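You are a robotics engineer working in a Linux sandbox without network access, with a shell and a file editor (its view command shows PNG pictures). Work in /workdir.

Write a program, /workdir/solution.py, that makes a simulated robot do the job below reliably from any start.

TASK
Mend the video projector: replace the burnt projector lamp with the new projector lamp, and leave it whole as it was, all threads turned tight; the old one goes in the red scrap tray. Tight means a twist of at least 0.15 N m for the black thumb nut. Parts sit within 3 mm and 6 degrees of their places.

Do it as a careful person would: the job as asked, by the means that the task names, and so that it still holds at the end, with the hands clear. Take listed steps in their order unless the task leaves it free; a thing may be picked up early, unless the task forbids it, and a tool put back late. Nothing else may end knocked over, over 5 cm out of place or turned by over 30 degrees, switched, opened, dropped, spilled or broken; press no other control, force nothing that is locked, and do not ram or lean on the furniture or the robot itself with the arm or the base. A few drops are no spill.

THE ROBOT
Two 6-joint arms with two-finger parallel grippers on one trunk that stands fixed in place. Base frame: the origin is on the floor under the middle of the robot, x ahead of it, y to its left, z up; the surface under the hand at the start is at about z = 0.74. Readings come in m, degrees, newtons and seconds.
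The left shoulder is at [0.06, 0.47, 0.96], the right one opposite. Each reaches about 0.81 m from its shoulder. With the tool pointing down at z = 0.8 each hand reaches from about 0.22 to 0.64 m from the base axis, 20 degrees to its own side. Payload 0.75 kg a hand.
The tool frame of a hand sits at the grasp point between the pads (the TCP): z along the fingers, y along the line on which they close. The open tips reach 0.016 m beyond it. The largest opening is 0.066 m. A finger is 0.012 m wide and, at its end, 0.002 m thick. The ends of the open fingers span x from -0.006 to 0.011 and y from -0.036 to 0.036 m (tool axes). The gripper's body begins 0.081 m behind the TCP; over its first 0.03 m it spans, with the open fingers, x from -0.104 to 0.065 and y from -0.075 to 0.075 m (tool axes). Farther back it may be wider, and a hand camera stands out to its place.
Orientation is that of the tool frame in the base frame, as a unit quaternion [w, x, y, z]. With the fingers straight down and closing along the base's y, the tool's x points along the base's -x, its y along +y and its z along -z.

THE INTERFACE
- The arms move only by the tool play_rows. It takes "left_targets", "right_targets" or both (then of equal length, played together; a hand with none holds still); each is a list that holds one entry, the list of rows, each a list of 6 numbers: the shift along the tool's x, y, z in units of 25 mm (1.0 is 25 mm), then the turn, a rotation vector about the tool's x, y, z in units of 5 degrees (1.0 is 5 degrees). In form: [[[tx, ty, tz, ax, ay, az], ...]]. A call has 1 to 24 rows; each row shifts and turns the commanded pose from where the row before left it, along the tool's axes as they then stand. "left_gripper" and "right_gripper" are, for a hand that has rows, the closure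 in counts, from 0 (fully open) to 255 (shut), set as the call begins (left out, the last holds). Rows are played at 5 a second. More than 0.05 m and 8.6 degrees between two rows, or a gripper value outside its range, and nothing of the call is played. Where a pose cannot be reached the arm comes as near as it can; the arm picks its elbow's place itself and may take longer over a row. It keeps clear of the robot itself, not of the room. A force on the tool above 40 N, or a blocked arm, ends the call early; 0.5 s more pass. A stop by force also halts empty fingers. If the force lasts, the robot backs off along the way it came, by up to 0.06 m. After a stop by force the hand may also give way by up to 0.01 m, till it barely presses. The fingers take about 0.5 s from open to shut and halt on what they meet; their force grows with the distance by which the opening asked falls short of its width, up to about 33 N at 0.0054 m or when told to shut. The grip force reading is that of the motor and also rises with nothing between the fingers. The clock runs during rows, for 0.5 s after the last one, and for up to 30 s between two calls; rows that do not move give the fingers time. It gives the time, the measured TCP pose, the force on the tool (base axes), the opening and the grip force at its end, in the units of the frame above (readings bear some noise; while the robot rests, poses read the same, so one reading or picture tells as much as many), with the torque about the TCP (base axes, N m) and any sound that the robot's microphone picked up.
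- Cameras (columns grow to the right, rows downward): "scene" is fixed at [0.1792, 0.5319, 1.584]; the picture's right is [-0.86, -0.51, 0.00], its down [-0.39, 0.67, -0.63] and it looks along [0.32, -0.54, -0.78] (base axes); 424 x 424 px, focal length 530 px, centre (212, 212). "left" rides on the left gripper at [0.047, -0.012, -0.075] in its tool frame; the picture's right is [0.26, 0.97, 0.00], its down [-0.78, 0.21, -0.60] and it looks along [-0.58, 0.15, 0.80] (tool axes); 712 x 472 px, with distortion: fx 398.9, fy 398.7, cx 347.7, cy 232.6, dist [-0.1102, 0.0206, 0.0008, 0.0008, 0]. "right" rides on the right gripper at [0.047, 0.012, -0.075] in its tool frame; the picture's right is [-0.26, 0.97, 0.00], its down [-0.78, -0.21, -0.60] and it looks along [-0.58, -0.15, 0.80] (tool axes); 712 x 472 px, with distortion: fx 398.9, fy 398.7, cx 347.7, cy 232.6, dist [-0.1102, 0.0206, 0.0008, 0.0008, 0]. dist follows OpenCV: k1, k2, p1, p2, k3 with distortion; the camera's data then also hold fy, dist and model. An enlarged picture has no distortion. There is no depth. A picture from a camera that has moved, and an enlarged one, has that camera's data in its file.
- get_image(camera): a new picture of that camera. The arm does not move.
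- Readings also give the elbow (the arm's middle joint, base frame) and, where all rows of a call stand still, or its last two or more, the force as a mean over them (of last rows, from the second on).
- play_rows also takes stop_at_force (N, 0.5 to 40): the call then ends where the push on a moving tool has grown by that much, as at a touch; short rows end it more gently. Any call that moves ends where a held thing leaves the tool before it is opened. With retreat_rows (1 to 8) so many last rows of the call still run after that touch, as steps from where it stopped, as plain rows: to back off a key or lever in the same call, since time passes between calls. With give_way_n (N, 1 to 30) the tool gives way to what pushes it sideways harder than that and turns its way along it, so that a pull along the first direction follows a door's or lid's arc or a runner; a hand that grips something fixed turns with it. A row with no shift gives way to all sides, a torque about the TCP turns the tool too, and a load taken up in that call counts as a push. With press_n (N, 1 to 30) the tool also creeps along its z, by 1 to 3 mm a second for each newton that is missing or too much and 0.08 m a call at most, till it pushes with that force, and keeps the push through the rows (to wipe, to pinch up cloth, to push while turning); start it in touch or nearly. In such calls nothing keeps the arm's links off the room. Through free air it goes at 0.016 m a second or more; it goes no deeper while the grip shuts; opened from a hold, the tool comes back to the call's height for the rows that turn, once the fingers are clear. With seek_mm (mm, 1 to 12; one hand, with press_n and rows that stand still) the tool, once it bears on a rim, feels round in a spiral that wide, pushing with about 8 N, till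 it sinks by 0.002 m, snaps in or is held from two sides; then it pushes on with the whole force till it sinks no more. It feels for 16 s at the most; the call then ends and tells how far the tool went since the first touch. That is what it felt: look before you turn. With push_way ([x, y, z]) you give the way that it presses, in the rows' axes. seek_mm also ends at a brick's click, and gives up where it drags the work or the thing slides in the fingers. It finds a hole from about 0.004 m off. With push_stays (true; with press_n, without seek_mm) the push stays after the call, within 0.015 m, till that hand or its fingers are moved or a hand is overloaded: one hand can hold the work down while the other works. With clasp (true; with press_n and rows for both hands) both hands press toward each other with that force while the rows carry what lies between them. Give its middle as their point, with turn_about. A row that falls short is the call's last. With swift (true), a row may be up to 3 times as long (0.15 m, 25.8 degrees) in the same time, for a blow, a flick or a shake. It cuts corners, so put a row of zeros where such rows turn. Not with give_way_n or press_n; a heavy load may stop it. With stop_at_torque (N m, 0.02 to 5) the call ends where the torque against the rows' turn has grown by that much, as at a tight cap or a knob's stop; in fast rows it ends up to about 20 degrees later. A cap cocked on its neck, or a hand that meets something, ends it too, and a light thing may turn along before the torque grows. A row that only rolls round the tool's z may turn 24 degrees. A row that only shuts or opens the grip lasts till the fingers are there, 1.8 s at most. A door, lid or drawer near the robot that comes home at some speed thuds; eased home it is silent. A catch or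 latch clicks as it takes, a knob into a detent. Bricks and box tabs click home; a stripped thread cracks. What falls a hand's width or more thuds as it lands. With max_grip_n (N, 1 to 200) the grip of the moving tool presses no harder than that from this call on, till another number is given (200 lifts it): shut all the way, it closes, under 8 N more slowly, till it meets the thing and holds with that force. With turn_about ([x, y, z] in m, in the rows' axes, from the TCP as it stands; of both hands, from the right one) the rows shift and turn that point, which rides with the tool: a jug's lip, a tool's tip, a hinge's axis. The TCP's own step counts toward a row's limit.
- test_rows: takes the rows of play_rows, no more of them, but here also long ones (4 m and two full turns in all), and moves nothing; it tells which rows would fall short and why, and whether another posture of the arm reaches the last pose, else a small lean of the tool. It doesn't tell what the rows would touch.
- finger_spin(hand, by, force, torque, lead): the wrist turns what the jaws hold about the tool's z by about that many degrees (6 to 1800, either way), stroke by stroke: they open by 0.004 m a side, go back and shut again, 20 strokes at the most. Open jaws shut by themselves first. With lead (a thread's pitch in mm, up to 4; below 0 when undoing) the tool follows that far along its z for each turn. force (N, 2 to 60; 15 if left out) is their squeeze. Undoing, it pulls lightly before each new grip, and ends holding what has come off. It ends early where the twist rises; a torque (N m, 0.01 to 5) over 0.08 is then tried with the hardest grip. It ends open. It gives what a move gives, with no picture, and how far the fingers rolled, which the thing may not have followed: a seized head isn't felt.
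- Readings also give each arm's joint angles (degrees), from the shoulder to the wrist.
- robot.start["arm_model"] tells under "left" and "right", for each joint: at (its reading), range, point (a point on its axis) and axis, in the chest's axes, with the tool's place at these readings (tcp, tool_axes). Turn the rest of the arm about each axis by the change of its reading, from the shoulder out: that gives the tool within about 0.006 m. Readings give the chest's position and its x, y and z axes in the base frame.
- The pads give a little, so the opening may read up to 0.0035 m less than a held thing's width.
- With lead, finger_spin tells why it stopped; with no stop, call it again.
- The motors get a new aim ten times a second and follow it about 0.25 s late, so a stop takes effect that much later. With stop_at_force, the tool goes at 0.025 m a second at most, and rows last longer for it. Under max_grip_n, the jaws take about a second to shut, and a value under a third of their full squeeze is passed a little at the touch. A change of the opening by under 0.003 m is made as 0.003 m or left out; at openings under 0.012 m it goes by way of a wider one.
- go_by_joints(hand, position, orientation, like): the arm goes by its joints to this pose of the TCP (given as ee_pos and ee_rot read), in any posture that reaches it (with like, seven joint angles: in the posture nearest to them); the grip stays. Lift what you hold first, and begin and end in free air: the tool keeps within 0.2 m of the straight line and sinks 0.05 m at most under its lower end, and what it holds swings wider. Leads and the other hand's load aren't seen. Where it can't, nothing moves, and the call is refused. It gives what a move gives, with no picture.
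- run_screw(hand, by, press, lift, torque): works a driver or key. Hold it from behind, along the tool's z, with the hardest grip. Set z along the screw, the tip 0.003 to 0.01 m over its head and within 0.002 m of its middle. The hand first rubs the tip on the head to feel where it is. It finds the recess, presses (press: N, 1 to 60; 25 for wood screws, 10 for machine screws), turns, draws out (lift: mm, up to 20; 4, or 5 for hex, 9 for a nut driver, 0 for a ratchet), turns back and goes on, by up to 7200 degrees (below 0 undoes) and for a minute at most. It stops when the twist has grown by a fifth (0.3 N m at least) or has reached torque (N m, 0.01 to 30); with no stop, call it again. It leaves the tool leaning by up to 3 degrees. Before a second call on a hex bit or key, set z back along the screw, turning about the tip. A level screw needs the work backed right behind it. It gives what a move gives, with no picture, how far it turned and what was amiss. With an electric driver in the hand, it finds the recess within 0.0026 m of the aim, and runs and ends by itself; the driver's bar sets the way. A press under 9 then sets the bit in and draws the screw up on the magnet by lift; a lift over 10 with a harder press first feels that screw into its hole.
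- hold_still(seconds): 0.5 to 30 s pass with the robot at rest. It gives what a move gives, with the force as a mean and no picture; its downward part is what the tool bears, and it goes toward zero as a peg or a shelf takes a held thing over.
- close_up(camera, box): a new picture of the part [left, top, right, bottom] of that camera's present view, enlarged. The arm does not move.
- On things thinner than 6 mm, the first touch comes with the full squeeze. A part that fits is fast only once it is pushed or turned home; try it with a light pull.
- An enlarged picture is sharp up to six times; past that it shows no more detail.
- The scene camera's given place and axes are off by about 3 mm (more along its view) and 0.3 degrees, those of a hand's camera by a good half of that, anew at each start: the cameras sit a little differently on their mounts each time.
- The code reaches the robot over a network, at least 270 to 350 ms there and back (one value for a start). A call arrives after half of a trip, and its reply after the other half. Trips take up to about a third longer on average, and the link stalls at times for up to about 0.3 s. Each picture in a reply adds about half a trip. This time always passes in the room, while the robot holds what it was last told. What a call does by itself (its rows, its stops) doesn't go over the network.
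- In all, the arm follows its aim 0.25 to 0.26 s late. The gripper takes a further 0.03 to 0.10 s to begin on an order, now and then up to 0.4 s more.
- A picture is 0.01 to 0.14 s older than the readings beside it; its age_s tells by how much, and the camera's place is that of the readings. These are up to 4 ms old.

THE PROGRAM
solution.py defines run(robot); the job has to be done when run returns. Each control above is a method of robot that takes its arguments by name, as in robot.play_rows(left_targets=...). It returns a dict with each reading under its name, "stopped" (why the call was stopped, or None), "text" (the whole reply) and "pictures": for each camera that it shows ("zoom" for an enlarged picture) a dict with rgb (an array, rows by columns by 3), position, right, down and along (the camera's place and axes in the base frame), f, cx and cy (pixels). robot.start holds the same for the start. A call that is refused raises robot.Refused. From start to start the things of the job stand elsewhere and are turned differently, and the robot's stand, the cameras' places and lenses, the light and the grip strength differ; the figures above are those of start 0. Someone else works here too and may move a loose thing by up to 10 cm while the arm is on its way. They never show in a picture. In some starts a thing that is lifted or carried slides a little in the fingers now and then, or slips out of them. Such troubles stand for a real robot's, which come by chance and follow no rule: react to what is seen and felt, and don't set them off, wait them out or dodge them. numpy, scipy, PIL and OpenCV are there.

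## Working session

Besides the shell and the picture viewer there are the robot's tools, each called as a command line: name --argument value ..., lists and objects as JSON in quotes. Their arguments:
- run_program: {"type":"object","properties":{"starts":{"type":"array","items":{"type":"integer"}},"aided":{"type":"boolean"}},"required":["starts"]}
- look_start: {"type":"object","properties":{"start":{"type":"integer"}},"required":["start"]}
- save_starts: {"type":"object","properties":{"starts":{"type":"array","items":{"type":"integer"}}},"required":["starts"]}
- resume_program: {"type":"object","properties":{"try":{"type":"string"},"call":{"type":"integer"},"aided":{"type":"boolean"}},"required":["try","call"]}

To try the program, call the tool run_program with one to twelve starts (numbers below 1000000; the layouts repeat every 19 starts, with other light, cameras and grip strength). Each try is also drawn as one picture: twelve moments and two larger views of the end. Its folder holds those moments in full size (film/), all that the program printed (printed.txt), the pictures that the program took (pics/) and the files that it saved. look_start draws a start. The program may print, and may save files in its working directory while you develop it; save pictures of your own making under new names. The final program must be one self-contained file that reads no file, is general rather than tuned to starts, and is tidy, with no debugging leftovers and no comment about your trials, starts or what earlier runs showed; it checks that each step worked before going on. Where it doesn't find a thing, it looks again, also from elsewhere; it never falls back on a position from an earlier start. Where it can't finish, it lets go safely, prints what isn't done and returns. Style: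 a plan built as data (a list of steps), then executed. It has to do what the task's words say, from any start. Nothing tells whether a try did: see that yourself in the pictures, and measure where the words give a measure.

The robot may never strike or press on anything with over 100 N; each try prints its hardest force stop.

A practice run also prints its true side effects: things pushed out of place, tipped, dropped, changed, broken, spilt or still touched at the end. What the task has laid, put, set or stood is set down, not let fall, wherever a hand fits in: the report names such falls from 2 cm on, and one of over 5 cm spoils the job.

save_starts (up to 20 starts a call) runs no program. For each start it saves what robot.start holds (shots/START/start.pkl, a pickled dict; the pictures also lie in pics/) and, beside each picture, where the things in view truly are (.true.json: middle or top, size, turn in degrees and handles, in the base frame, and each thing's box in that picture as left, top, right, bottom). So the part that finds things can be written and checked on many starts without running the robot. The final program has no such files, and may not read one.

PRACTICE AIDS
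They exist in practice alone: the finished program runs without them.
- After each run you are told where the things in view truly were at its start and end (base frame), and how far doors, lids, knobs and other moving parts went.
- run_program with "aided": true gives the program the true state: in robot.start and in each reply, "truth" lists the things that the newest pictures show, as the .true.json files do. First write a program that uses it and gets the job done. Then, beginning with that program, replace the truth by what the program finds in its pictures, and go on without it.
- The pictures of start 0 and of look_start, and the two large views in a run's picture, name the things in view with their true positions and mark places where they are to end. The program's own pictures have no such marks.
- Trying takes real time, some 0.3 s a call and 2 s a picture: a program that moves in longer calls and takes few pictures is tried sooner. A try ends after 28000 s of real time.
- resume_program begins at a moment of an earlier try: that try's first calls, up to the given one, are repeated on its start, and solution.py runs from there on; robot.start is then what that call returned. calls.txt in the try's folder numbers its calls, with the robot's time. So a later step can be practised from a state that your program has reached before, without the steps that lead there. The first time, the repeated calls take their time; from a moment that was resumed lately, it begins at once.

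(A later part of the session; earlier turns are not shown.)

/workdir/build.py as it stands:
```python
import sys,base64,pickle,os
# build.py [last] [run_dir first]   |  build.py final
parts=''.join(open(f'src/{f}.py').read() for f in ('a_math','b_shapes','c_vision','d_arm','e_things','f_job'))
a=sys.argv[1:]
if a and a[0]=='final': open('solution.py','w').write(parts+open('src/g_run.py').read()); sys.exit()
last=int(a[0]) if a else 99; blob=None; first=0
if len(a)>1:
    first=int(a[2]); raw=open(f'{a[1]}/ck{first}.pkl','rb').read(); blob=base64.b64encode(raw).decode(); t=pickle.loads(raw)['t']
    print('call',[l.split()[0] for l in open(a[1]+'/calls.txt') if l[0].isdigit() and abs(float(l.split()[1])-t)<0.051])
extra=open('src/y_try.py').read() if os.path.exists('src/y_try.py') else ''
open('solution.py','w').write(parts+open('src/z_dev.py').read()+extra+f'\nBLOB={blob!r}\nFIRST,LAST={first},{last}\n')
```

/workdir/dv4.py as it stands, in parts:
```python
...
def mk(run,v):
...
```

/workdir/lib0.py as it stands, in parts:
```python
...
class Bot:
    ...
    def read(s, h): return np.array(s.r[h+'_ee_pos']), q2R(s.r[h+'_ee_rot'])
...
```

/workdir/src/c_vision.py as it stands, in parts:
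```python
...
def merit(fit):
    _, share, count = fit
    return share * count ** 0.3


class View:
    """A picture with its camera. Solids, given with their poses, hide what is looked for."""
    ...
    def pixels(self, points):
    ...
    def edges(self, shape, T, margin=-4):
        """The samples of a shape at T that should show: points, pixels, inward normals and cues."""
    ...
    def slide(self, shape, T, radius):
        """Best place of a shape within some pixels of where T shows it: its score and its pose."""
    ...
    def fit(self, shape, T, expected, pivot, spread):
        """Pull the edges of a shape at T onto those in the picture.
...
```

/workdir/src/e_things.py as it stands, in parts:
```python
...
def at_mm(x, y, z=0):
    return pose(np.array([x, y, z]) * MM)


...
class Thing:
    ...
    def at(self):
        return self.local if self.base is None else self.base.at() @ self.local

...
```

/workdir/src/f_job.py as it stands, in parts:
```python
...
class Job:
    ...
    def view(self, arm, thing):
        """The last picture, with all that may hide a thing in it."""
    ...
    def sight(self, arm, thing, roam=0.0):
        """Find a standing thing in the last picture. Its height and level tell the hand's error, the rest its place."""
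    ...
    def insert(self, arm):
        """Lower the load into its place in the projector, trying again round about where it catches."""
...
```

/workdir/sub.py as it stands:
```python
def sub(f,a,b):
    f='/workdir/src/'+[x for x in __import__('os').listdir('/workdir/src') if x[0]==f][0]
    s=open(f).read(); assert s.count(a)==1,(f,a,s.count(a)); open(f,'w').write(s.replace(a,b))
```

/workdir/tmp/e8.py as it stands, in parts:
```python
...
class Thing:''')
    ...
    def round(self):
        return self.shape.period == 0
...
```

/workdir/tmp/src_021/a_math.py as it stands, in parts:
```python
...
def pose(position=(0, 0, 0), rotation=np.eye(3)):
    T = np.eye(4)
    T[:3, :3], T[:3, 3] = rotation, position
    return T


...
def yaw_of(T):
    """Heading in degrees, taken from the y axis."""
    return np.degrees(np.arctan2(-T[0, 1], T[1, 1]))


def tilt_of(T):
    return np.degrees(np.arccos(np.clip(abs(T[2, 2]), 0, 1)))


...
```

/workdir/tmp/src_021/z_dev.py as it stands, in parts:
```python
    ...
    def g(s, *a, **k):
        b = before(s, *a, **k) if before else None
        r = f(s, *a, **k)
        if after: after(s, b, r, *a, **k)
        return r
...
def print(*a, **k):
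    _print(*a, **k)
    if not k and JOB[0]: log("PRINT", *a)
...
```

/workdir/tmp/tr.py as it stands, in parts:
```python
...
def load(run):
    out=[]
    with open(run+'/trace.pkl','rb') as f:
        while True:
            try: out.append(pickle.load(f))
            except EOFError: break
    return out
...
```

```bash
cd /workdir && cat tmp/fp.py; echo ------; cat tmp/ins.py; echo -----; tail -20 tmp/fp2.txt; ls tmp; for r in runs/021_start*; do echo $r; grep -n "sight" $r/log.txt | head -6 | cut -c1-150; done
```

```text
import sys; sys.path.insert(0,'/workdir')
from dv4 import *
import re,random,time
random.seed(int(sys.argv[1])); t0=time.time()
F=[]; f0=View.find
def f(s,*a):
    o=f0(s,*a); F.append(o); return o
View.find=f
runs=sorted(glob.glob('runs/021_start*'))
while time.time()-t0<420:
    r=random.choice(runs); vs=sorted(glob.glob(r+'/v*.pkl'))[3:]; v=int(random.choice(vs)[-7:-4])
    if random.random()<0.4: v=random.choice((2,3,4))
    j,arm=mk(r,v)
    if arm is None or arm.load or arm.get('grip_width')<0.06 or j.board is None: continue
    name=random.choice(['right nut','right nut','bar','new lamp','old lamp','cover','tray']); t=j.things[name]
    trues=[o.at() for o in j.things.values() if o.local is not None and (o.shape is t.shape or 'lamp' in name and 'lamp' in o.name)]
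    cam=arm.at()@arm.mount; level=random.choice([BOARD,BOARD,CASE_TOP]) if name!='tray' else BOARD
    p=cam[:3,3]+cam[:3,2]*(level-cam[2,3])/cam[2,2]
    t.put(None,pose(p)); F.clear(); ok=j.sight(arm,t,roam=0.13)
    for k,o in zip(('near','far'),F):
        d=min([np.linalg.norm(T[:2,3]-o[0][:2,3]) for T in trues]+[9])
        if o[1]>0.5 and o[2]>=12: print(r[-3:],v,name,level,k,f"{o[1]:.2f}/{o[2]} d={d*1e3:.0f} dz={(o[0][2,3]-level)*1e3:.0f}", 'ACCEPT' if ok and k=='far' else '', o[0][:2,3],flush=True)
    print('.',flush=True)
------
import sys; sys.path.insert(0,'/workdir')
from dv4 import *
import re
res={}
for r in sorted(glob.glob('runs/021_start*')):
    L=open(r+'/log.txt').read().split('\n'); out=[]
    for step in (8,9,10,11,13):
        a=[i for i,l in enumerate(L) if f'===== {step} ' in l]; b=[i for i,l in enumerate(L) if f'===== {step+1} ' in l]
        if not b: continue
        S=L[a[0]:b[0]]; after=int(re.search(r'v(\d+) stands',' '.join(S)).group(1))
        j,arm=mk(r,after); j.sight(arm,j.landmark(j.projector)); good=arm.error.copy(); P=j.projector.at()
        vs=[v for v in range(after-1,after-20,-1)]; seq=[]
        for v in vs:
            if not any(re.search(rf'v{v:03d} sight . (projector|cover)',l) for l in S) or mk(r,v)[1].load is None: break
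            seq.insert(0,v)
        st=None
        for v in seq:
            j,arm=mk(r,v)
            if st: arm.error,arm.sighted,arm.aligned,j.projector.local=st
            ok=j.sight(arm,j.landmark(j.projector)); st=arm.error,arm.sighted,arm.aligned,j.projector.local
        pt=arm.load.seat[:3,3]*[1,1,0]+[0,0,.02]
        rel=inverse(arm.at())@j.projector.at(); dt=np.degrees(arm.error-good)[3:5]; arm.error=good
        d=(apply(arm.at()@rel,pt)-apply(P,pt))*1e3
        out.append(f"{step}{arm.side[0]}{len(seq)} {d[0]:4.1f} {d[1]:4.1f} {d[2]:4.1f} t{np.linalg.norm(dt):.1f}"+('' if ok else 'F')); res.setdefault(min(step,11),[]).append(np.r_[d,np.linalg.norm(dt)])
    print(r[-3:],' | '.join(out))
for k,v in res.items(): print(k,np.sqrt((np.array(v)**2).mean(0)))
-----
.
102 17 right nut 0.752 far 1.00/78 d=0 dz=0 ACCEPT [ 0.27 -0.29]
.
105 3 right nut 0.752 far 0.79/62 d=361 dz=0 ACCEPT [0.55 0.36]
.
108 65 tray 0.752 far 0.92/91 d=3 dz=1 ACCEPT [ 0.49 -0.32]
.
109 2 right nut 0.752 far 0.85/66 d=394 dz=-3 ACCEPT [0.55 0.40]
.
.
.
.
.
.
101 2 bar 0.83 far 0.51/55 d=376 dz=-4  [0.63 0.22]
.
.
101 3 old lamp 0.752 far 0.53/78 d=231 dz=-9  [ 0.69 -0.24]
.
.
a.png
an.py
an2.py
an3.py
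b.png
c.py
c1.py
c2.py
c3.py
c4.py
c4.txt
chk.py
cov.py
d.py
e1.py
e10.py
e11.py
e12.py
e13.py
e2.py
e3.py
e4.py
e5.py
e6.py
e7.py
e8.py
e9.py
fake.txt
fb.pkl
fing.py
fp.py
fp1.txt
fp2.txt
ident.py
ins.py
list.py
m1.py
o0.png
o1.png
o2.png
o3.png
o4.png
o5.png
occ.py
p1.py
p2.py
p3.py
p4.py
p5.py
p6.py
p7.py
p8.py
rect.py
src_019
src_020
src_021
t.py
t1.py
t2.py
t3.py
tr.py
v1.py
v2.py
v3.py
v4.py
v5.py
v6.py
runs/021_start100
2:   9.9 v002 sight l new lamp 0.17/36 0.23/21 FAIL err [0.0 0.0 0.0][0.0 0.0 0.0] moved [0.0 0.0] 0.0
3:   9.9 v002 sight l new lamp 0.26/56 0.33/42 FAIL err [0.0 0.0 0.0][0.0 0.0 0.0] moved [0.0 0.0] 0.0
4:   9.9 v002 sight l new lamp 0.25/54 0.35/42 FAIL err [0.0 0.0 0.0][0.0 0.0 0.0] moved [0.0 0.0] 0.0
5:  19.6 v003 sight l new lamp 0.18/25 0.98/171 OK err [0.0 0.0 1.7][-5.2 -0.9  0.0] moved [-55.5  37.8] 75.9
6:  27.8 v004 sight r tray 0.86/98 0.87/99 OK err [ 0.0  0.0 -5.0][-0.8  2.0  0.0] moved [-6.2  9.9] 2.3
9:  31.9 v005 sight r cover 0.66/155 0.85/185 OK err [ -2.5 -15.1  -0.5][ 0.0  1.5 -2.2] moved [0.0 0.0] -0.0
runs/021_start101
2:  12.2 v002 sight l new lamp 0.13/29 0.92/198 OK err [0.0 0.0 4.7][ 3.3 -0.1  0.0] moved [64.8 28.7] -17.4
3:  20.7 v003 sight r tray 0.85/105 0.85/105 OK err [ 0.0  0.0 -4.8][-0.9 -1.2  0.0] moved [ 13.1 -12.2] -1.1
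6:  24.9 v004 sight r cover 0.43/100 0.85/222 OK err [-1.9 16.9 -0.5][-1.4 -1.8  1.1] moved [-0.0  0.0] 0.0
7:  30.1 v005 sight r cover 0.95/172 0.94/171 OK err [-1.9 16.9 -0.8][-1.3 -1.9  1.1] moved [-0.0  0.2] 0.3
11:  47.4 v006 sight r cover 0.95/173 0.95/173 OK err [-1.9 16.9 -0.6][-1.3 -1.8  1.1] moved [-0.1  0.3] 0.1
15:  66.2 v007 sight r cover 0.94/170 0.95/171 OK err [-1.9 16.9 -0.5][-1.3 -1.8  1.1] moved [-0.3 -0.3] -0.1
runs/021_start102
2:  11.0 v002 sight l new lamp 0.07/15 0.90/180 OK err [0.0 0.0 0.8][0.3 0.5 0.0] moved [-37.2 -36.1] 78.3
3:  19.9 v003 sight r tray 0.85/106 0.85/106 OK err [ 0.0  0.0 -4.1][ 1.5 -2.0 -0.0] moved [  4.5 -10.7] -1.3
6:  23.9 v004 sight r cover 0.70/160 0.85/209 OK err [4.9 8.5 1.1][ 1.5 -2.1  1.3] moved [-0.0  0.0] 0.0
7:  29.4 v005 sight r cover 0.94/162 0.94/162 OK err [4.9 8.5 0.7][ 1.3 -2.2  1.3] moved [-1.0 -0.3] 0.5
11:  47.3 v006 sight r cover 0.95/164 0.95/164 OK err [4.9 8.5 0.7][ 1.4 -2.3  1.3] moved [-0.3 -0.2] -0.1
15:  66.5 v007 sight r cover 0.95/159 0.95/160 OK err [4.9 8.5 0.7][ 1.4 -2.3  1.3] moved [0.4 0.4] 0.2
runs/021_start104
2:  10.2 v002 sight l new lamp 0.12/25 0.25/7 FAIL err [0.0 0.0 0.0][0.0 0.0 0.0] moved [0.0 0.0] 0.0
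3:  10.2 v002 sight l new lamp 0.13/27 0.38/40 FAIL err [0.0 0.0 0.0][0.0 0.0 0.0] moved [0.0 0.0] 0.0
4:  10.2 v002 sight l new lamp 0.12/26 0.35/40 FAIL err [0.0 0.0 0.0][0.0 0.0 0.0] moved [0.0 0.0] 0.0
5:  20.6 v003 sight l new lamp 0.35/24 0.00/0 FAIL err [0.0 0.0 0.0][0.0 0.0 0.0] moved [0.0 0.0] 0.0
6:  20.6 v003 sight l new lamp 0.12/5 0.79/11 FAIL err [0.0 0.0 0.0][0.0 0.0 0.0] moved [0.0 0.0] 0.0
7:  20.6 v003 sight l new lamp 0.07/2 0.00/0 FAIL err [0.0 0.0 0.0][0.0 0.0 0.0] moved [0.0 0.0] 0.0
runs/021_start105
2:  10.1 v002 sight l new lamp 0.28/61 0.47/18 FAIL err [0.0 0.0 0.0][0.0 0.0 0.0] moved [0.0 0.0] 0.0
3:  10.1 v002 sight l new lamp 0.21/45 0.44/14 FAIL err [0.0 0.0 0.0][0.0 0.0 0.0] moved [0.0 0.0] 0.0
4:  10.1 v002 sight l new lamp 0.26/56 0.37/11 FAIL err [0.0 0.0 0.0][0.0 0.0 0.0] moved [0.0 0.0] 0.0
5:  20.4 v003 sight l new lamp 0.32/43 0.73/19 FAIL err [0.0 0.0 0.0][0.0 0.0 0.0] moved [0.0 0.0] 0.0
6:  20.4 v003 sight l new lamp 0.20/9 0.09/3 FAIL err [0.0 0.0 0.0][0.0 0.0 0.0] moved [0.0 0.0] 0.0
7:  20.4 v003 sight l new lamp 0.11/4 0.50/12 FAIL err [0.0 0.0 0.0][0.0 0.0 0.0] moved [0.0 0.0] 0.0
runs/021_start106
2:  11.2 v002 sight l new lamp 0.07/16 1.00/215 OK err [0.0 0.0 2.0][-3.4 -0.2 -0.0] moved [79.3 28.6] 97.1
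3:  19.3 v003 sight r tray 0.87/108 0.87/108 OK err [ 0.0  0.0 -4.1][2.4 0.4 0.0] moved [-0.2  1.9] 0.9
6:  22.8 v004 sight r cover 0.81/180 0.81/179 OK err [ 0.6 -6.6  2.7][ 2.4  0.1 -0.7] moved [-0.0  0.0] -0.0
7:  28.3 v005 sight r cover 0.93/141 0.93/141 OK err [ 0.6 -6.6  2.3][ 2.4  0.1 -0.7] moved [-0.6 -0.6] 0.6
11:  44.3 v006 sight r cover 0.93/129 0.93/129 OK err [ 0.6 -6.6  2.2][ 2.4  0.1 -0.7] moved [-0.0  0.3] -0.0
16:  63.1 v007 sight r cover 0.91/142 0.91/142 OK err [ 0.6 -6.6  2.2][ 2.3  0.1 -0.7] moved [-0.6 -0.7] 0.2
runs/021_start108
2:  11.2 v002 sight l new lamp 0.18/38 0.96/206 OK err [0.0 0.0 1.5][-0.0  0.7 -0.0] moved [-9.8 -9.0] -68.2
3:  20.0 v003 sight r tray 0.85/106 0.85/106 OK err [ 0.0  0.0 -4.2][ 1.6 -0.5 -0.0] moved [ 8.5 -0.2] 2.2
6:  23.5 v004 sight r cover 0.89/196 0.89/196 OK err [-4.2  4.9  1.0][ 1.7 -1.0 -2.3] moved [ 0.0 -0.0] -0.0
7:  29.2 v005 sight r cover 0.96/168 0.96/168 OK err [-4.2  4.9  1.0][ 1.5 -0.9 -2.3] moved [-0.5 -0.2] 0.3
11:  47.0 v006 sight r cover 0.95/163 0.95/163 OK err [-4.2  4.9  0.9][ 1.6 -0.9 -2.3] moved [-0.3 -0.1] 0.2
15:  66.0 v007 sight r cover 0.93/162 0.93/162 OK err [-4.2  4.9  1.1][ 1.6 -0.9 -2.3] moved [-0.1  0.1] 0.2
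runs/021_start109
2:  10.5 v002 sight l new lamp 0.08/18 1.00/203 OK err [0.0 0.0 0.5][ 0.6 -0.9 -0.0] moved [-54.3  -7.6] -144.5
3:  18.9 v003 sight r tray 0.86/107 0.86/107 OK err [ 0.0  0.0 -4.0][ 4.6 -0.8  0.0] moved [10.2 -2.9] 0.1
6:  22.9 v004 sight r cover 0.87/209 0.88/211 OK err [-4.3  2.6  1.2][ 4.7 -1.1  0.4] moved [-0.0 -0.0] -0.0
7:  28.3 v005 sight r cover 0.95/131 0.95/131 OK err [-4.3  2.6  1.6][ 4.7 -0.9  0.4] moved [-0.7 -0.3] 0.7
11:  44.2 v006 sight r cover 0.91/123 0.91/123 OK err [-4.3  2.6  1.5][ 4.7 -0.9  0.4] moved [-0.2  0.1] 0.0
15:  61.7 v007 sight r cover 0.95/126 0.95/126 OK err [-4.3  2.6  1.6][ 4.7 -0.8  0.4] moved [ 0.2 -0.1] -0.1
runs/021_start113
2:  12.1 v002 sight l new lamp 0.15/32 0.94/202 OK err [0.0 0.0 2.7][-6.1  0.4 -0.0] moved [-28.5   6.0] 110.1
3:  21.0 v003 sight r tray 0.85/105 0.85/105 OK err [ 0.0  0.0 -5.1][-0.2 -0.6 -0.0] moved [-5.7  1.5] 3.5
6:  25.3 v004 sight r cover 0.91/201 0.91/201 OK err [ 8.9 -2.1 -0.3][-0.8 -1.0 -3.7] moved [0.0 0.0] 0.0
7:  30.6 v005 sight r cover 0.96/154 0.96/154 OK err [ 8.9 -2.1  0.3][-0.6 -0.7 -3.7] moved [-0.3  0.5] 0.5
12:  49.8 v006 sight r cover 0.94/166 0.94/166 OK err [ 8.9 -2.1 -0.3][-0.5 -0.8 -3.7] moved [-0.1 -0.2] -0.3
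16:  67.8 v007 sight r cover 0.92/156 0.92/156 OK err [ 8.9 -2.1 -0.4][-0.6 -0.9 -3.7] moved [-0.9 -0.3] -0.1
runs/021_start114
2:  11.1 v002 sight l new lamp 0.25/54 0.30/14 FAIL err [0.0 0.0 0.0][0.0 0.0 0.0] moved [0.0 0.0] 0.0
3:  11.1 v002 sight l new lamp 0.14/30 0.39/12 FAIL err [0.0 0.0 0.0][0.0 0.0 0.0] moved [0.0 0.0] 0.0
4:  11.1 v002 sight l new lamp 0.15/32 0.32/20 FAIL err [0.0 0.0 0.0][0.0 0.0 0.0] moved [0.0 0.0] 0.0
5:  22.0 v003 sight l new lamp 0.33/52 0.00/0 FAIL err [0.0 0.0 0.0][0.0 0.0 0.0] moved [0.0 0.0] 0.0
6:  22.0 v003 sight l new lamp 0.29/11 0.85/11 FAIL err [0.0 0.0 0.0][0.0 0.0 0.0] moved [0.0 0.0] 0.0
7:  22.0 v003 sight l new lamp 0.26/9 1.00/16 FAIL err [0.0 0.0 0.0][0.0 0.0 0.0] moved [0.0 0.0] 0.0
runs/021_start115
2:  10.8 v002 sight l new lamp 0.18/38 0.97/208 OK err [0.0 0.0 0.6][ 3.4  0.4 -0.0] moved [-11.7   1.0] 41.7
3:  18.5 v003 sight r tray 0.87/101 0.87/101 OK err [ 0.0  0.0 -5.5][-1.4  1.2  0.0] moved [ 9.2 -6.5] -6.1
6:  22.6 v004 sight r cover 0.88/204 0.64/156 OK err [-2.5 -2.7 -0.7][-1.5  0.5  6.2] moved [0.0 0.0] 0.0
7:  27.9 v005 sight r cover 0.92/123 0.92/122 OK err [-2.5 -2.7 -0.5][-1.6  0.7  6.2] moved [ 0.2 -0.2] 0.4
11:  45.3 v006 sight r cover 0.91/119 0.91/119 OK err [-2.5 -2.7 -0.4][-1.6  0.8  6.2] moved [0.4 0.2] -0.1
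15:  63.1 v007 sight r cover 0.83/108 0.85/110 OK err [-2.5 -2.7 -0.7][-1.7  0.9  6.2] moved [-0.5 -0.5] -0.1
runs/021_start117
2:  10.9 v002 sight l new lamp 0.24/51 0.91/196 OK err [ 0.0  0.0 -0.2][ 3.2  0.1 -0.0] moved [-26.6   6.7] 78.5
3:  19.3 v003 sight r tray 0.84/97 0.84/97 OK err [ 0.0  0.0 -4.8][-2.1  0.8  0.0] moved [0.7 1.8] 2.2
6:  23.1 v004 sight r cover 0.92/206 0.93/208 OK err [ 2.7 -0.7 -0.2][-2.1  0.4 -1.9] moved [-0.0  0.0] -0.0
7:  28.4 v005 sight r cover 0.97/174 0.97/174 OK err [ 2.7 -0.7 -0.3][-2.0  0.3 -1.9] moved [-0.0  0.5] 0.2
11:  45.8 v006 sight r cover 0.93/165 0.94/167 OK err [ 2.7 -0.7 -0.4][-1.9  0.3 -1.9] moved [-0.2 -0.4] 0.2
15:  63.1 v007 sight r cover 0.93/167 0.93/167 OK err [ 2.7 -0.7 -0.4][-1.9  0.2 -1.9] moved [ 0.0 -0.3] -0.1
```

```bash
cd /workdir && timeout 550 python3 fake.py 0 3 5 6 9 18 2>&1 | cut -c1-300
```

```text
0 rn:r0/25(-180,-165) ln:l6/25(-180,165) cc:r6/12(-90,-180) bb:r6/40(-165,-30) ol:r0/12(50,-190) nl:l0/12(-165,105) nl:r0/12 bb:r6/40 cc:r6/12 rn:r0/25 ln:l9/25 2s
3 rn:r0/25(-180,-165) ln:r0/25(-180,-90) cc:r0/12(-90,-180) bb:r0/40(-165,15) ol:r0/12(50,-190) nl:l0/12(-165,135) nl:r0/12 bb:r0/40 cc:r0/12 rn:r0/25 ln:r0/25 1s
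5 rn:l9/25(-180,165) ln:l0/25(-180,225) cc:l0/12(-105,285) bb:l0/40(-165,30) ol:l0/12(-165,-90) ol:r0/12(50,-190) nl:l0/12 bb:l0/40 cc:l0/12 rn:l9/25 ln:l0/25 1s
6 rn:r0/25(-180,-165) ln:r6/25(-180,-105) cc:r0/12(-90,-180) bb:r0/40(-165,0) ol:r0/12(50,-190) nl:l15/12(-165,120) nl:r0/12 bb:r0/40 cc:r0/12 rn:r0/25 ln:r6/25 1s
9 rn:r3/25(-180,-165) ln:l0/25(-180,180) cc:l12/12(-150,285) bb:l12/40(-165,30) ol:r12/12(50,-190) nl:l6/12 bb:l12/40 cc:l12/12 rn:r3/25 ln:l0/25 2s
18 rn:r0/25(-180,-165) ln:r15/25(-180,-105) cc:r6/12(-90,-180) bb:r3/40(-165,0) ol:r0/12(50,-190) nl:l0/12(-165,120) nl:r0/12 bb:r3/40 cc:r6/12 rn:r0/25 ln:r15/25 2s
```

```bash
cd /workdir && cat > tmp/r1.py <<'EOF'
import sys; sys.path.insert(0,'/workdir')
from dv4 import *
import time
for s in (100,104,105,114):
    r=f'runs/021_start{s}'
    true=pickle.load(open(r+'/ck1.pkl','rb'))['things']['new lamp'][1]
    j,arm=mk(r,2); t=j.things['new lamp']; view=j.view(arm,t)
    print(s,'true',true[:3,3],yaw_of(true),'guess',t.at()[:3,3],yaw_of(t.at()))
    pivot=pose(arm.at()[:3,3])
    print(' slide at true',view.slide(t.shape,true,40)[0], 'n', len(view.edges(t.shape,true)[0]), 'px',view.pixels(true[:3,3][None]))
    T=view.slide(t.shape,true,40)[1]
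    f=view.fit(t.shape,T,T,pivot,(50,50,5,5,5,30)); print(' fit',f[1:],f[0][:3,3],tilt_of(f[0]))
    G=[]; s0=View.slide
    def sl(self,shape,T,radius):
        o=s0(self,shape,T,radius)
        if radius>50: G.append(o)
        return o
    View.slide=sl; t0=time.process_time()
    ok=j.sight(arm,t,roam=0.13); View.slide=s0
    print(ok,time.process_time()-t0,len(G))
    for sc,T in sorted(G,key=lambda g:-g[0])[:10]: print('   ',f'{sc:.3f}',T[:3,3],round(yaw_of(T)),len(view.edges(t.shape,T)[0]))
EOF
python3 tmp/r1.py
```

```text
100 true [0.43 0.37 0.75] 75.97933622942143 guess [0.48 0.34 0.75] 0.11695359990246339
 slide at true 0.5413128 n 215 px [[363.23  56.44]]
 fit (np.float64(0.8883720930232558), np.int64(191)) [0.44 0.40 0.75] 5.6042638490204935Traceback (most recent call last):
  File "/workdir/tmp/r1.py", line 19, in <module>
    ok=j.sight(arm,t,roam=0.13); View.slide=s0
  File "<string>", line 755, in sight
  File "<string>", line 363, in find
  File "<string>", line 756, in <lambda>
  File "<string>", line 818, in may_lie
  File "<string>", line 815, in ground
  File "<string>", line 691, in depth
  File "<string>", line 43, in inverse
TypeError: 'NoneType' object is not subscriptable
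```

```bash
cd /workdir && cat >> dv4.py <<'EOF'
_mk=mk
def mk(run,v):
    j,a=_mk(run,v)
    if j.board is not None and j.tray.local is None: j.tray.local=j.board@at_mm(40,-190)
    return j,a
EOF
python3 tmp/r1.py
```

```text
100 true [0.43 0.37 0.75] 75.97933622942143 guess [0.48 0.34 0.75] 0.11695359990246339
 slide at true 0.5413128 n 215 px [[363.23  56.44]]
 fit (np.float64(0.8883720930232558), np.int64(191)) [0.44 0.40 0.75] 5.6042638490204935
False 1.584897408 1525
    0.781 [0.37 0.41 0.78] -84 77
    0.781 [0.37 0.41 0.78] 96 60
    0.698 [0.37 0.40 0.78] -78 58
    0.698 [0.37 0.40 0.78] 102 32
    0.648 [0.36 0.40 0.78] -72 55
    0.648 [0.36 0.40 0.78] 108 24
    0.642 [0.37 0.37 0.78] -108 35
    0.642 [0.37 0.37 0.78] 72 52
    0.600 [0.36 0.37 0.78] -114 25
    0.577 [0.36 0.37 0.78] -120 21
104 true [0.42 0.32 0.75] 70.5799860206056 guess [0.48 0.29 0.75] -0.13703554327904294
 slide at true 0.54090774 n 185 px [[347.57  43.29]]
 fit (np.float64(0.9162790697674419), np.int64(197)) [0.43 0.29 0.75] 4.3546782332045755
False 1.5888433599999998 1525
    0.695 [0.36 0.32 0.78] 180 24
    0.695 [0.36 0.32 0.78] 0 73
    0.695 [0.36 0.32 0.78] 180 24
    0.689 [0.36 0.33 0.78] -126 24
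    0.689 [0.36 0.33 0.78] 54 48
    0.678 [0.36 0.33 0.78] 156 27
    0.649 [0.36 0.34 0.78] 144 23
    0.635 [0.36 0.33 0.78] 150 26
    0.631 [0.36 0.34 0.78] -144 20
    0.630 [0.36 0.33 0.78] -132 21
105 true [0.44 0.27 0.75] 171.07395510650238 guess [0.47 0.24 0.75] 0.03842665881521224
 slide at true 0.6374198 n 205 px [[343.93  83.66]]
 fit (np.float64(0.9754901960784313), np.int64(199)) [0.44 0.27 0.75] 1.2929538025456504
False 1.549715656 1525
    0.688 [0.36 0.35 0.78] -174 31
    0.688 [0.36 0.35 0.78] 6 53
    0.530 [0.37 0.28 0.78] 168 34
    0.525 [0.32 0.12 0.76] -174 12
    0.522 [0.36 0.34 0.77] -72 33
    0.522 [0.36 0.34 0.77] 108 25
    0.503 [0.32 0.12 0.76] -180 10
    0.503 [0.32 0.12 0.76] -180 10
    0.471 [0.37 0.28 0.78] 174 35
    0.451 [0.44 0.27 0.74] 174 204
114 true [0.44 0.27 0.75] 156.15079863087763 guess [0.48 0.24 0.75] -0.1466935035486554
 slide at true 0.5906492 n 215 px [[346.90  72.31]]
 fit (np.float64(0.9441860465116279), np.int64(203)) [0.44 0.25 0.75] 4.20426953361699
False 1.571341834 1525
    0.834 [0.35 0.27 0.78] -42 72
    0.834 [0.35 0.27 0.78] 138 21
    0.792 [0.35 0.27 0.78] -144 20
    0.792 [0.35 0.27 0.78] 36 42
    0.641 [0.35 0.27 0.78] -138 20
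    0.641 [0.35 0.27 0.78] 42 41
    0.602 [0.35 0.27 0.78] 144 23
    0.602 [0.35 0.27 0.78] -36 78
    0.585 [0.36 0.27 0.78] -54 61
    0.585 [0.35 0.27 0.78] 126 20
```

```bash
cd /workdir && cat > tmp/e14.py <<'EOF'
from sub import sub
sub('c_vision','return total.max() / len(pixels[pick]), pose(moved) @ T','return merit((T, total.max() / len(pixels[pick]), len(pixels))), pose(moved) @ T')
EOF
cat sub.py; PYTHONPATH=. python3 tmp/e14.py; python3 tmp/r1.py
```

```text
def sub(f,a,b):
    f='/workdir/src/'+[x for x in __import__('os').listdir('/workdir/src') if x[0]==f][0]
    s=open(f).read(); assert s.count(a)==1,(f,a,s.count(a)); open(f,'w').write(s.replace(a,b))
100 true [0.43 0.37 0.75] 75.97933622942143 guess [0.48 0.34 0.75] 0.11695359990246339
 slide at true 0.5413128 n 215 px [[363.23  56.44]]
 fit (np.float64(0.8883720930232558), np.int64(191)) [0.44 0.40 0.75] 5.6042638490204935
False 1.6045610679999998 1525
    0.781 [0.37 0.41 0.78] -84 77
    0.781 [0.37 0.41 0.78] 96 60
    0.698 [0.37 0.40 0.78] -78 58
    0.698 [0.37 0.40 0.78] 102 32
    0.648 [0.36 0.40 0.78] -72 55
    0.648 [0.36 0.40 0.78] 108 24
    0.642 [0.37 0.37 0.78] -108 35
    0.642 [0.37 0.37 0.78] 72 52
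    0.600 [0.36 0.37 0.78] -114 25
    0.577 [0.36 0.37 0.78] -120 21
104 true [0.42 0.32 0.75] 70.5799860206056 guess [0.48 0.29 0.75] -0.13703554327904294
 slide at true 0.54090774 n 185 px [[347.57  43.29]]
 fit (np.float64(0.9162790697674419), np.int64(197)) [0.43 0.29 0.75] 4.3546782332045755
False 1.5959520810000005 1525
    0.695 [0.36 0.32 0.78] 180 24
    0.695 [0.36 0.32 0.78] 0 73
    0.695 [0.36 0.32 0.78] 180 24
    0.689 [0.36 0.33 0.78] -126 24
    0.689 [0.36 0.33 0.78] 54 48
    0.678 [0.36 0.33 0.78] 156 27
    0.649 [0.36 0.34 0.78] 144 23
    0.635 [0.36 0.33 0.78] 150 26
    0.631 [0.36 0.34 0.78] -144 20
    0.630 [0.36 0.33 0.78] -132 21
105 true [0.44 0.27 0.75] 171.07395510650238 guess [0.47 0.24 0.75] 0.03842665881521224
 slide at true 0.6374198 n 205 px [[343.93  83.66]]
 fit (np.float64(0.9754901960784313), np.int64(199)) [0.44 0.27 0.75] 1.2929538025456504
False 1.5615971100000001 1525
    0.688 [0.36 0.35 0.78] -174 31
    0.688 [0.36 0.35 0.78] 6 53
    0.530 [0.37 0.28 0.78] 168 34
    0.525 [0.32 0.12 0.76] -174 12
    0.522 [0.36 0.34 0.77] -72 33
    0.522 [0.36 0.34 0.77] 108 25
    0.503 [0.32 0.12 0.76] -180 10
    0.503 [0.32 0.12 0.76] -180 10
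    0.471 [0.37 0.28 0.78] 174 35
    0.451 [0.44 0.27 0.74] 174 204
114 true [0.44 0.27 0.75] 156.15079863087763 guess [0.48 0.24 0.75] -0.1466935035486554
 slide at true 0.5906492 n 215 px [[346.90  72.31]]
 fit (np.float64(0.9441860465116279), np.int64(203)) [0.44 0.25 0.75] 4.20426953361699
False 1.5953050959999997 1525
    0.834 [0.35 0.27 0.78] -42 72
    0.834 [0.35 0.27 0.78] 138 21
    0.792 [0.35 0.27 0.78] -144 20
    0.792 [0.35 0.27 0.78] 36 42
    0.641 [0.35 0.27 0.78] -138 20
    0.641 [0.35 0.27 0.78] 42 41
    0.602 [0.35 0.27 0.78] 144 23
    0.602 [0.35 0.27 0.78] -36 78
    0.585 [0.36 0.27 0.78] -54 61
    0.585 [0.35 0.27 0.78] 126 20Traceback (most recent call last):
  File "/workdir/tmp/e14.py", line 2, in <module>
    sub('c_vision','return total.max() / len(pixels[pick]), pose(moved) @ T','return merit((T, total.max() / len(pixels[pick]), len(pixels))), pose(moved) @ T')
    ~~~^^^^^^^^^^^^^^^^^^^^^^^^^^^^^^^^^^^^^^^^^^^^^^^^^^^^^^^^^^^^^^^^^^^^^^^^^^^^^^^^^^^^^^^^^^^^^^^^^^^^^^^^^^^^^^^^^^^^^^^^^^^^^^^^^^^^^^^^^^^^^^^^^^^^^^^^^
  File "/workdir/sub.py", line 2, in sub
    f='/workdir/src/'+[x for x in __import__('os').listdir('/workdir/src') if x[0]==f][0]
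                      ~~~~~~~~~~~~~~~~~~~~~~~~~~~~~~~~~~~~~~~~~~~~~~~~~~~~~~~~~~~~~~~~^^^
IndexError: list index out of range
```

```bash
cd /workdir && sed -i "s/sub('c_vision'/sub('c'/" tmp/e14.py && PYTHONPATH=. python3 tmp/e14.py; python3 tmp/r1.py | grep -v '^    ' ; python3 tmp/r1.py | grep -A4 -E '^(True|False)'
```

```text
100 true [0.43 0.37 0.75] 75.97933622942143 guess [0.48 0.34 0.75] 0.11695359990246339
 slide at true 2.7113142 n 215 px [[363.23  56.44]]
 fit (np.float64(0.8883720930232558), np.int64(191)) [0.44 0.40 0.75] 5.6042638490204935
True 1.6303996029999999 1525
104 true [0.42 0.32 0.75] 70.5799860206056 guess [0.48 0.29 0.75] -0.13703554327904294
 slide at true 2.7092853 n 185 px [[347.57  43.29]]
 fit (np.float64(0.9162790697674419), np.int64(197)) [0.43 0.29 0.75] 4.3546782332045755
True 1.5689956939999998 1525
105 true [0.44 0.27 0.75] 171.07395510650238 guess [0.47 0.24 0.75] 0.03842665881521224
 slide at true 3.1473982 n 205 px [[343.93  83.66]]
 fit (np.float64(0.9754901960784313), np.int64(199)) [0.44 0.27 0.75] 1.2929538025456504
True 1.5834611500000007 1525
114 true [0.44 0.27 0.75] 156.15079863087763 guess [0.48 0.24 0.75] -0.1466935035486554
 slide at true 2.958429 n 215 px [[346.90  72.31]]
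 fit (np.float64(0.9441860465116279), np.int64(203)) [0.44 0.25 0.75] 4.20426953361699
True 1.578058286 1525
True 1.5888042169999999 1525
    2.082 [0.44 0.39 0.77] 78 215
    1.985 [0.45 0.40 0.73] 78 215
    1.859 [0.37 0.41 0.78] -84 77
    1.859 [0.37 0.41 0.78] 96 60
--
True 1.5577787290000003 1525
    2.307 [0.43 0.30 0.77] 72 215
    2.214 [0.43 0.30 0.77] 66 215
    1.848 [0.44 0.30 0.72] 72 215
    1.758 [0.36 0.33 0.78] 156 27
--
True 1.5795174269999999 1525
    2.222 [0.44 0.27 0.74] 174 204
    2.145 [0.45 0.27 0.73] 168 215
    1.968 [0.45 0.27 0.73] 162 215
    1.945 [0.44 0.27 0.74] 168 205
--
True 1.8363660090000007 1525
    2.173 [0.44 0.26 0.77] 156 205
    2.049 [0.35 0.27 0.78] -42 72
    2.049 [0.35 0.27 0.78] 138 21
    1.997 [0.44 0.26 0.77] 150 205
```

```bash
cd /workdir && cat > tmp/e15.py <<'EOF'
from sub import sub
sub('c','return merit((T, total.max() / len(pixels[pick]), len(pixels))), pose(moved) @ T','return total.max() / len(pixels[pick]) * np.sqrt(len(pixels)), pose(moved) @ T')
EOF
PYTHONPATH=. python3 tmp/e15.py; python3 tmp/r1.py | grep -A4 -E '^(True|False)'; (timeout 500 python3 tmp/fp.py 5 > tmp/fp1.txt 2>&1 &); timeout 500 python3 tmp/ins.py
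```

```text
True 1.594653241 1525
    6.094 [0.44 0.39 0.77] 78 215
    5.810 [0.45 0.40 0.73] 78 215
    5.381 [0.43 0.39 0.77] 72 215
    5.205 [0.45 0.40 0.72] 72 215
--
True 1.5679903039999998 1525
    6.754 [0.43 0.30 0.77] 72 215
    6.480 [0.43 0.30 0.77] 66 215
    5.409 [0.44 0.30 0.72] 72 215
    4.753 [0.44 0.34 0.78] -108 215
--
True 1.5823171269999996 1525
    6.438 [0.44 0.27 0.74] 174 204
    6.214 [0.45 0.27 0.73] 168 215
    5.706 [0.45 0.27 0.73] 162 215
    5.639 [0.44 0.27 0.74] 168 205
--
True 1.6115863629999998 1525
    6.361 [0.44 0.26 0.77] 156 205
    5.846 [0.44 0.26 0.77] 150 205
    5.149 [0.44 0.26 0.77] 162 205
    5.104 [0.44 0.25 0.72] 156 215
100 8l2 -0.2  0.5 -0.3 t0.3 | 9l2  0.1  0.4 -0.2 t0.3 | 10l2  0.1 -1.4  2.1 t0.7 | 11l2 -0.4 -1.3 -1.1 t1.0
101 8r2 -0.0 -0.5  0.1 t0.2 | 9r2 -0.0  0.1  0.4 t0.2 | 10r2  2.0  0.5 -0.0 t0.3 | 11r2  0.1  0.2 -0.1 t0.3 | 13r2 -0.2  0.3 -0.2 t0.3
102 8r2  0.8  0.3  0.9 t0.4 | 9r2  0.1  0.1  0.3 t0.0 | 10r2 -0.8 -1.2  0.0 t0.2F | 11r2 -0.2  0.3  0.1 t0.1
104 8l2  0.3 -0.0  0.3 t0.3 | 9l2  0.2 -0.1  0.1 t0.0 | 10l7 -3.2  1.6 -0.5 t0.3 | 11r2 -0.1 -0.4  0.5 t0.2
105 8r3 -0.0  0.3 -0.0 t0.3 | 9r2 -0.2  0.0  0.1 t0.1 | 10r2  0.0 -0.2  0.9 t0.3 | 11r2  0.1  0.8  0.5 t0.4
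106 8l2 -0.0  0.1  0.4 t0.2 | 9l2  0.3 -0.2  0.2 t0.1 | 10l10  1.1 -0.2  0.5 t0.5 | 11r2  0.3  0.5  0.6 t0.3 | 13l2 -1.4  1.2  0.7 t0.3
108 8r2  0.1 -0.7  0.4 t0.4 | 9r2  0.1 -0.1  0.1 t0.2 | 10r3 -0.5  0.6 -0.1 t0.0 | 11r2 -0.1  0.2  0.1 t0.2 | 13r2  0.3 -0.0  0.2 t0.2
109 8r2 -0.2 -0.3 -0.0 t0.2 | 9r2 -0.2 -0.2  0.3 t0.1 | 10r5 -0.9 -0.1  0.2 t0.2 | 11r2 -0.5  0.1  0.4 t0.2 | 13l3  0.0  0.0  0.3 t0.1
113 8r2  0.1 -0.4  0.4 t0.5 | 9r2 -0.2  0.2  0.2 t0.1 | 10r2 -0.1 -0.7  0.2 t0.1 | 11r2 -0.1 -0.1 -0.0 t0.1 | 13r2 -0.4  0.7 -0.6 t0.3
114 8r2  0.1 -0.3  0.2 t0.3 | 9r2 -0.1  0.0  0.4 t0.1 | 10r2 -1.3 -1.2 -0.3 t0.1 | 11r2 -0.1  0.2  0.2 t0.1 | 13l2  0.6 -0.3 -0.1 t0.3
115 8r2 -0.1 -0.2 -0.1 t0.3 | 9r2  0.0  0.4  0.4 t0.1 | 10r2 -0.7 -0.8  0.3 t0.2 | 11r2 -0.1  0.3  0.7 t0.4 | 13l2  0.1  0.1 -0.1 t0.2
117 8r3 -0.6  0.4  0.7 t0.5 | 9r2  0.1  0.1  0.2 t0.0 | 10r2  1.2 -0.8  0.1 t0.4 | 11r2  0.2 -0.2 -0.4 t0.1
8 [0.33 0.38 0.41 0.34]
9 [0.16 0.20 0.27 0.13]
10 [1.32 0.93 0.70 0.33]
11 [0.41 0.52 0.45 0.31]
```

```bash
cd /workdir && python3 build.py && python3 -c "import ast;ast.parse(open('solution.py').read())" && sleep 200; grep -v '^\.$' tmp/fp1.txt | awk '{print}' | grep ACCEPT | awk '{d=$0; if ($0 !~ /d=[0-9] / && $0 !~ /d=[12][0-9] /) print}' ; grep -c ACCEPT tmp/fp1.txt; grep -c '^\.$' tmp/fp1.txt
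```

```text
114 2 new lamp 0.752 far 0.94/202 d=41 dz=2 ACCEPT [0.44 0.25]
102 2 new lamp 0.752 far 0.90/180 d=53 dz=0 ACCEPT [0.44 0.11]
104 4 new lamp 0.752 far 0.97/208 d=71 dz=-9 ACCEPT [0.41 0.30]
102 2 old lamp 0.752 far 0.83/83 d=53 dz=-2 ACCEPT [0.44 0.11]
105 2 old lamp 0.752 far 0.81/109 d=42 dz=-4 ACCEPT [0.44 0.27]
106 2 new lamp 0.752 far 1.00/215 d=95 dz=1 ACCEPT [0.57 0.34]
106 2 old lamp 0.752 far 0.87/132 d=94 dz=1 ACCEPT [0.57 0.34]
105 2 old lamp 0.752 far 0.81/109 d=42 dz=-4 ACCEPT [0.44 0.27]
117 2 new lamp 0.752 far 0.91/196 d=35 dz=1 ACCEPT [0.44 0.14]
106 2 new lamp 0.752 far 1.00/215 d=95 dz=1 ACCEPT [0.57 0.34]
101 2 old lamp 0.752 far 0.80/107 d=58 dz=-11 ACCEPT [0.57 0.17]
102 2 old lamp 0.752 far 0.83/83 d=53 dz=-2 ACCEPT [0.44 0.11]
23
237
```

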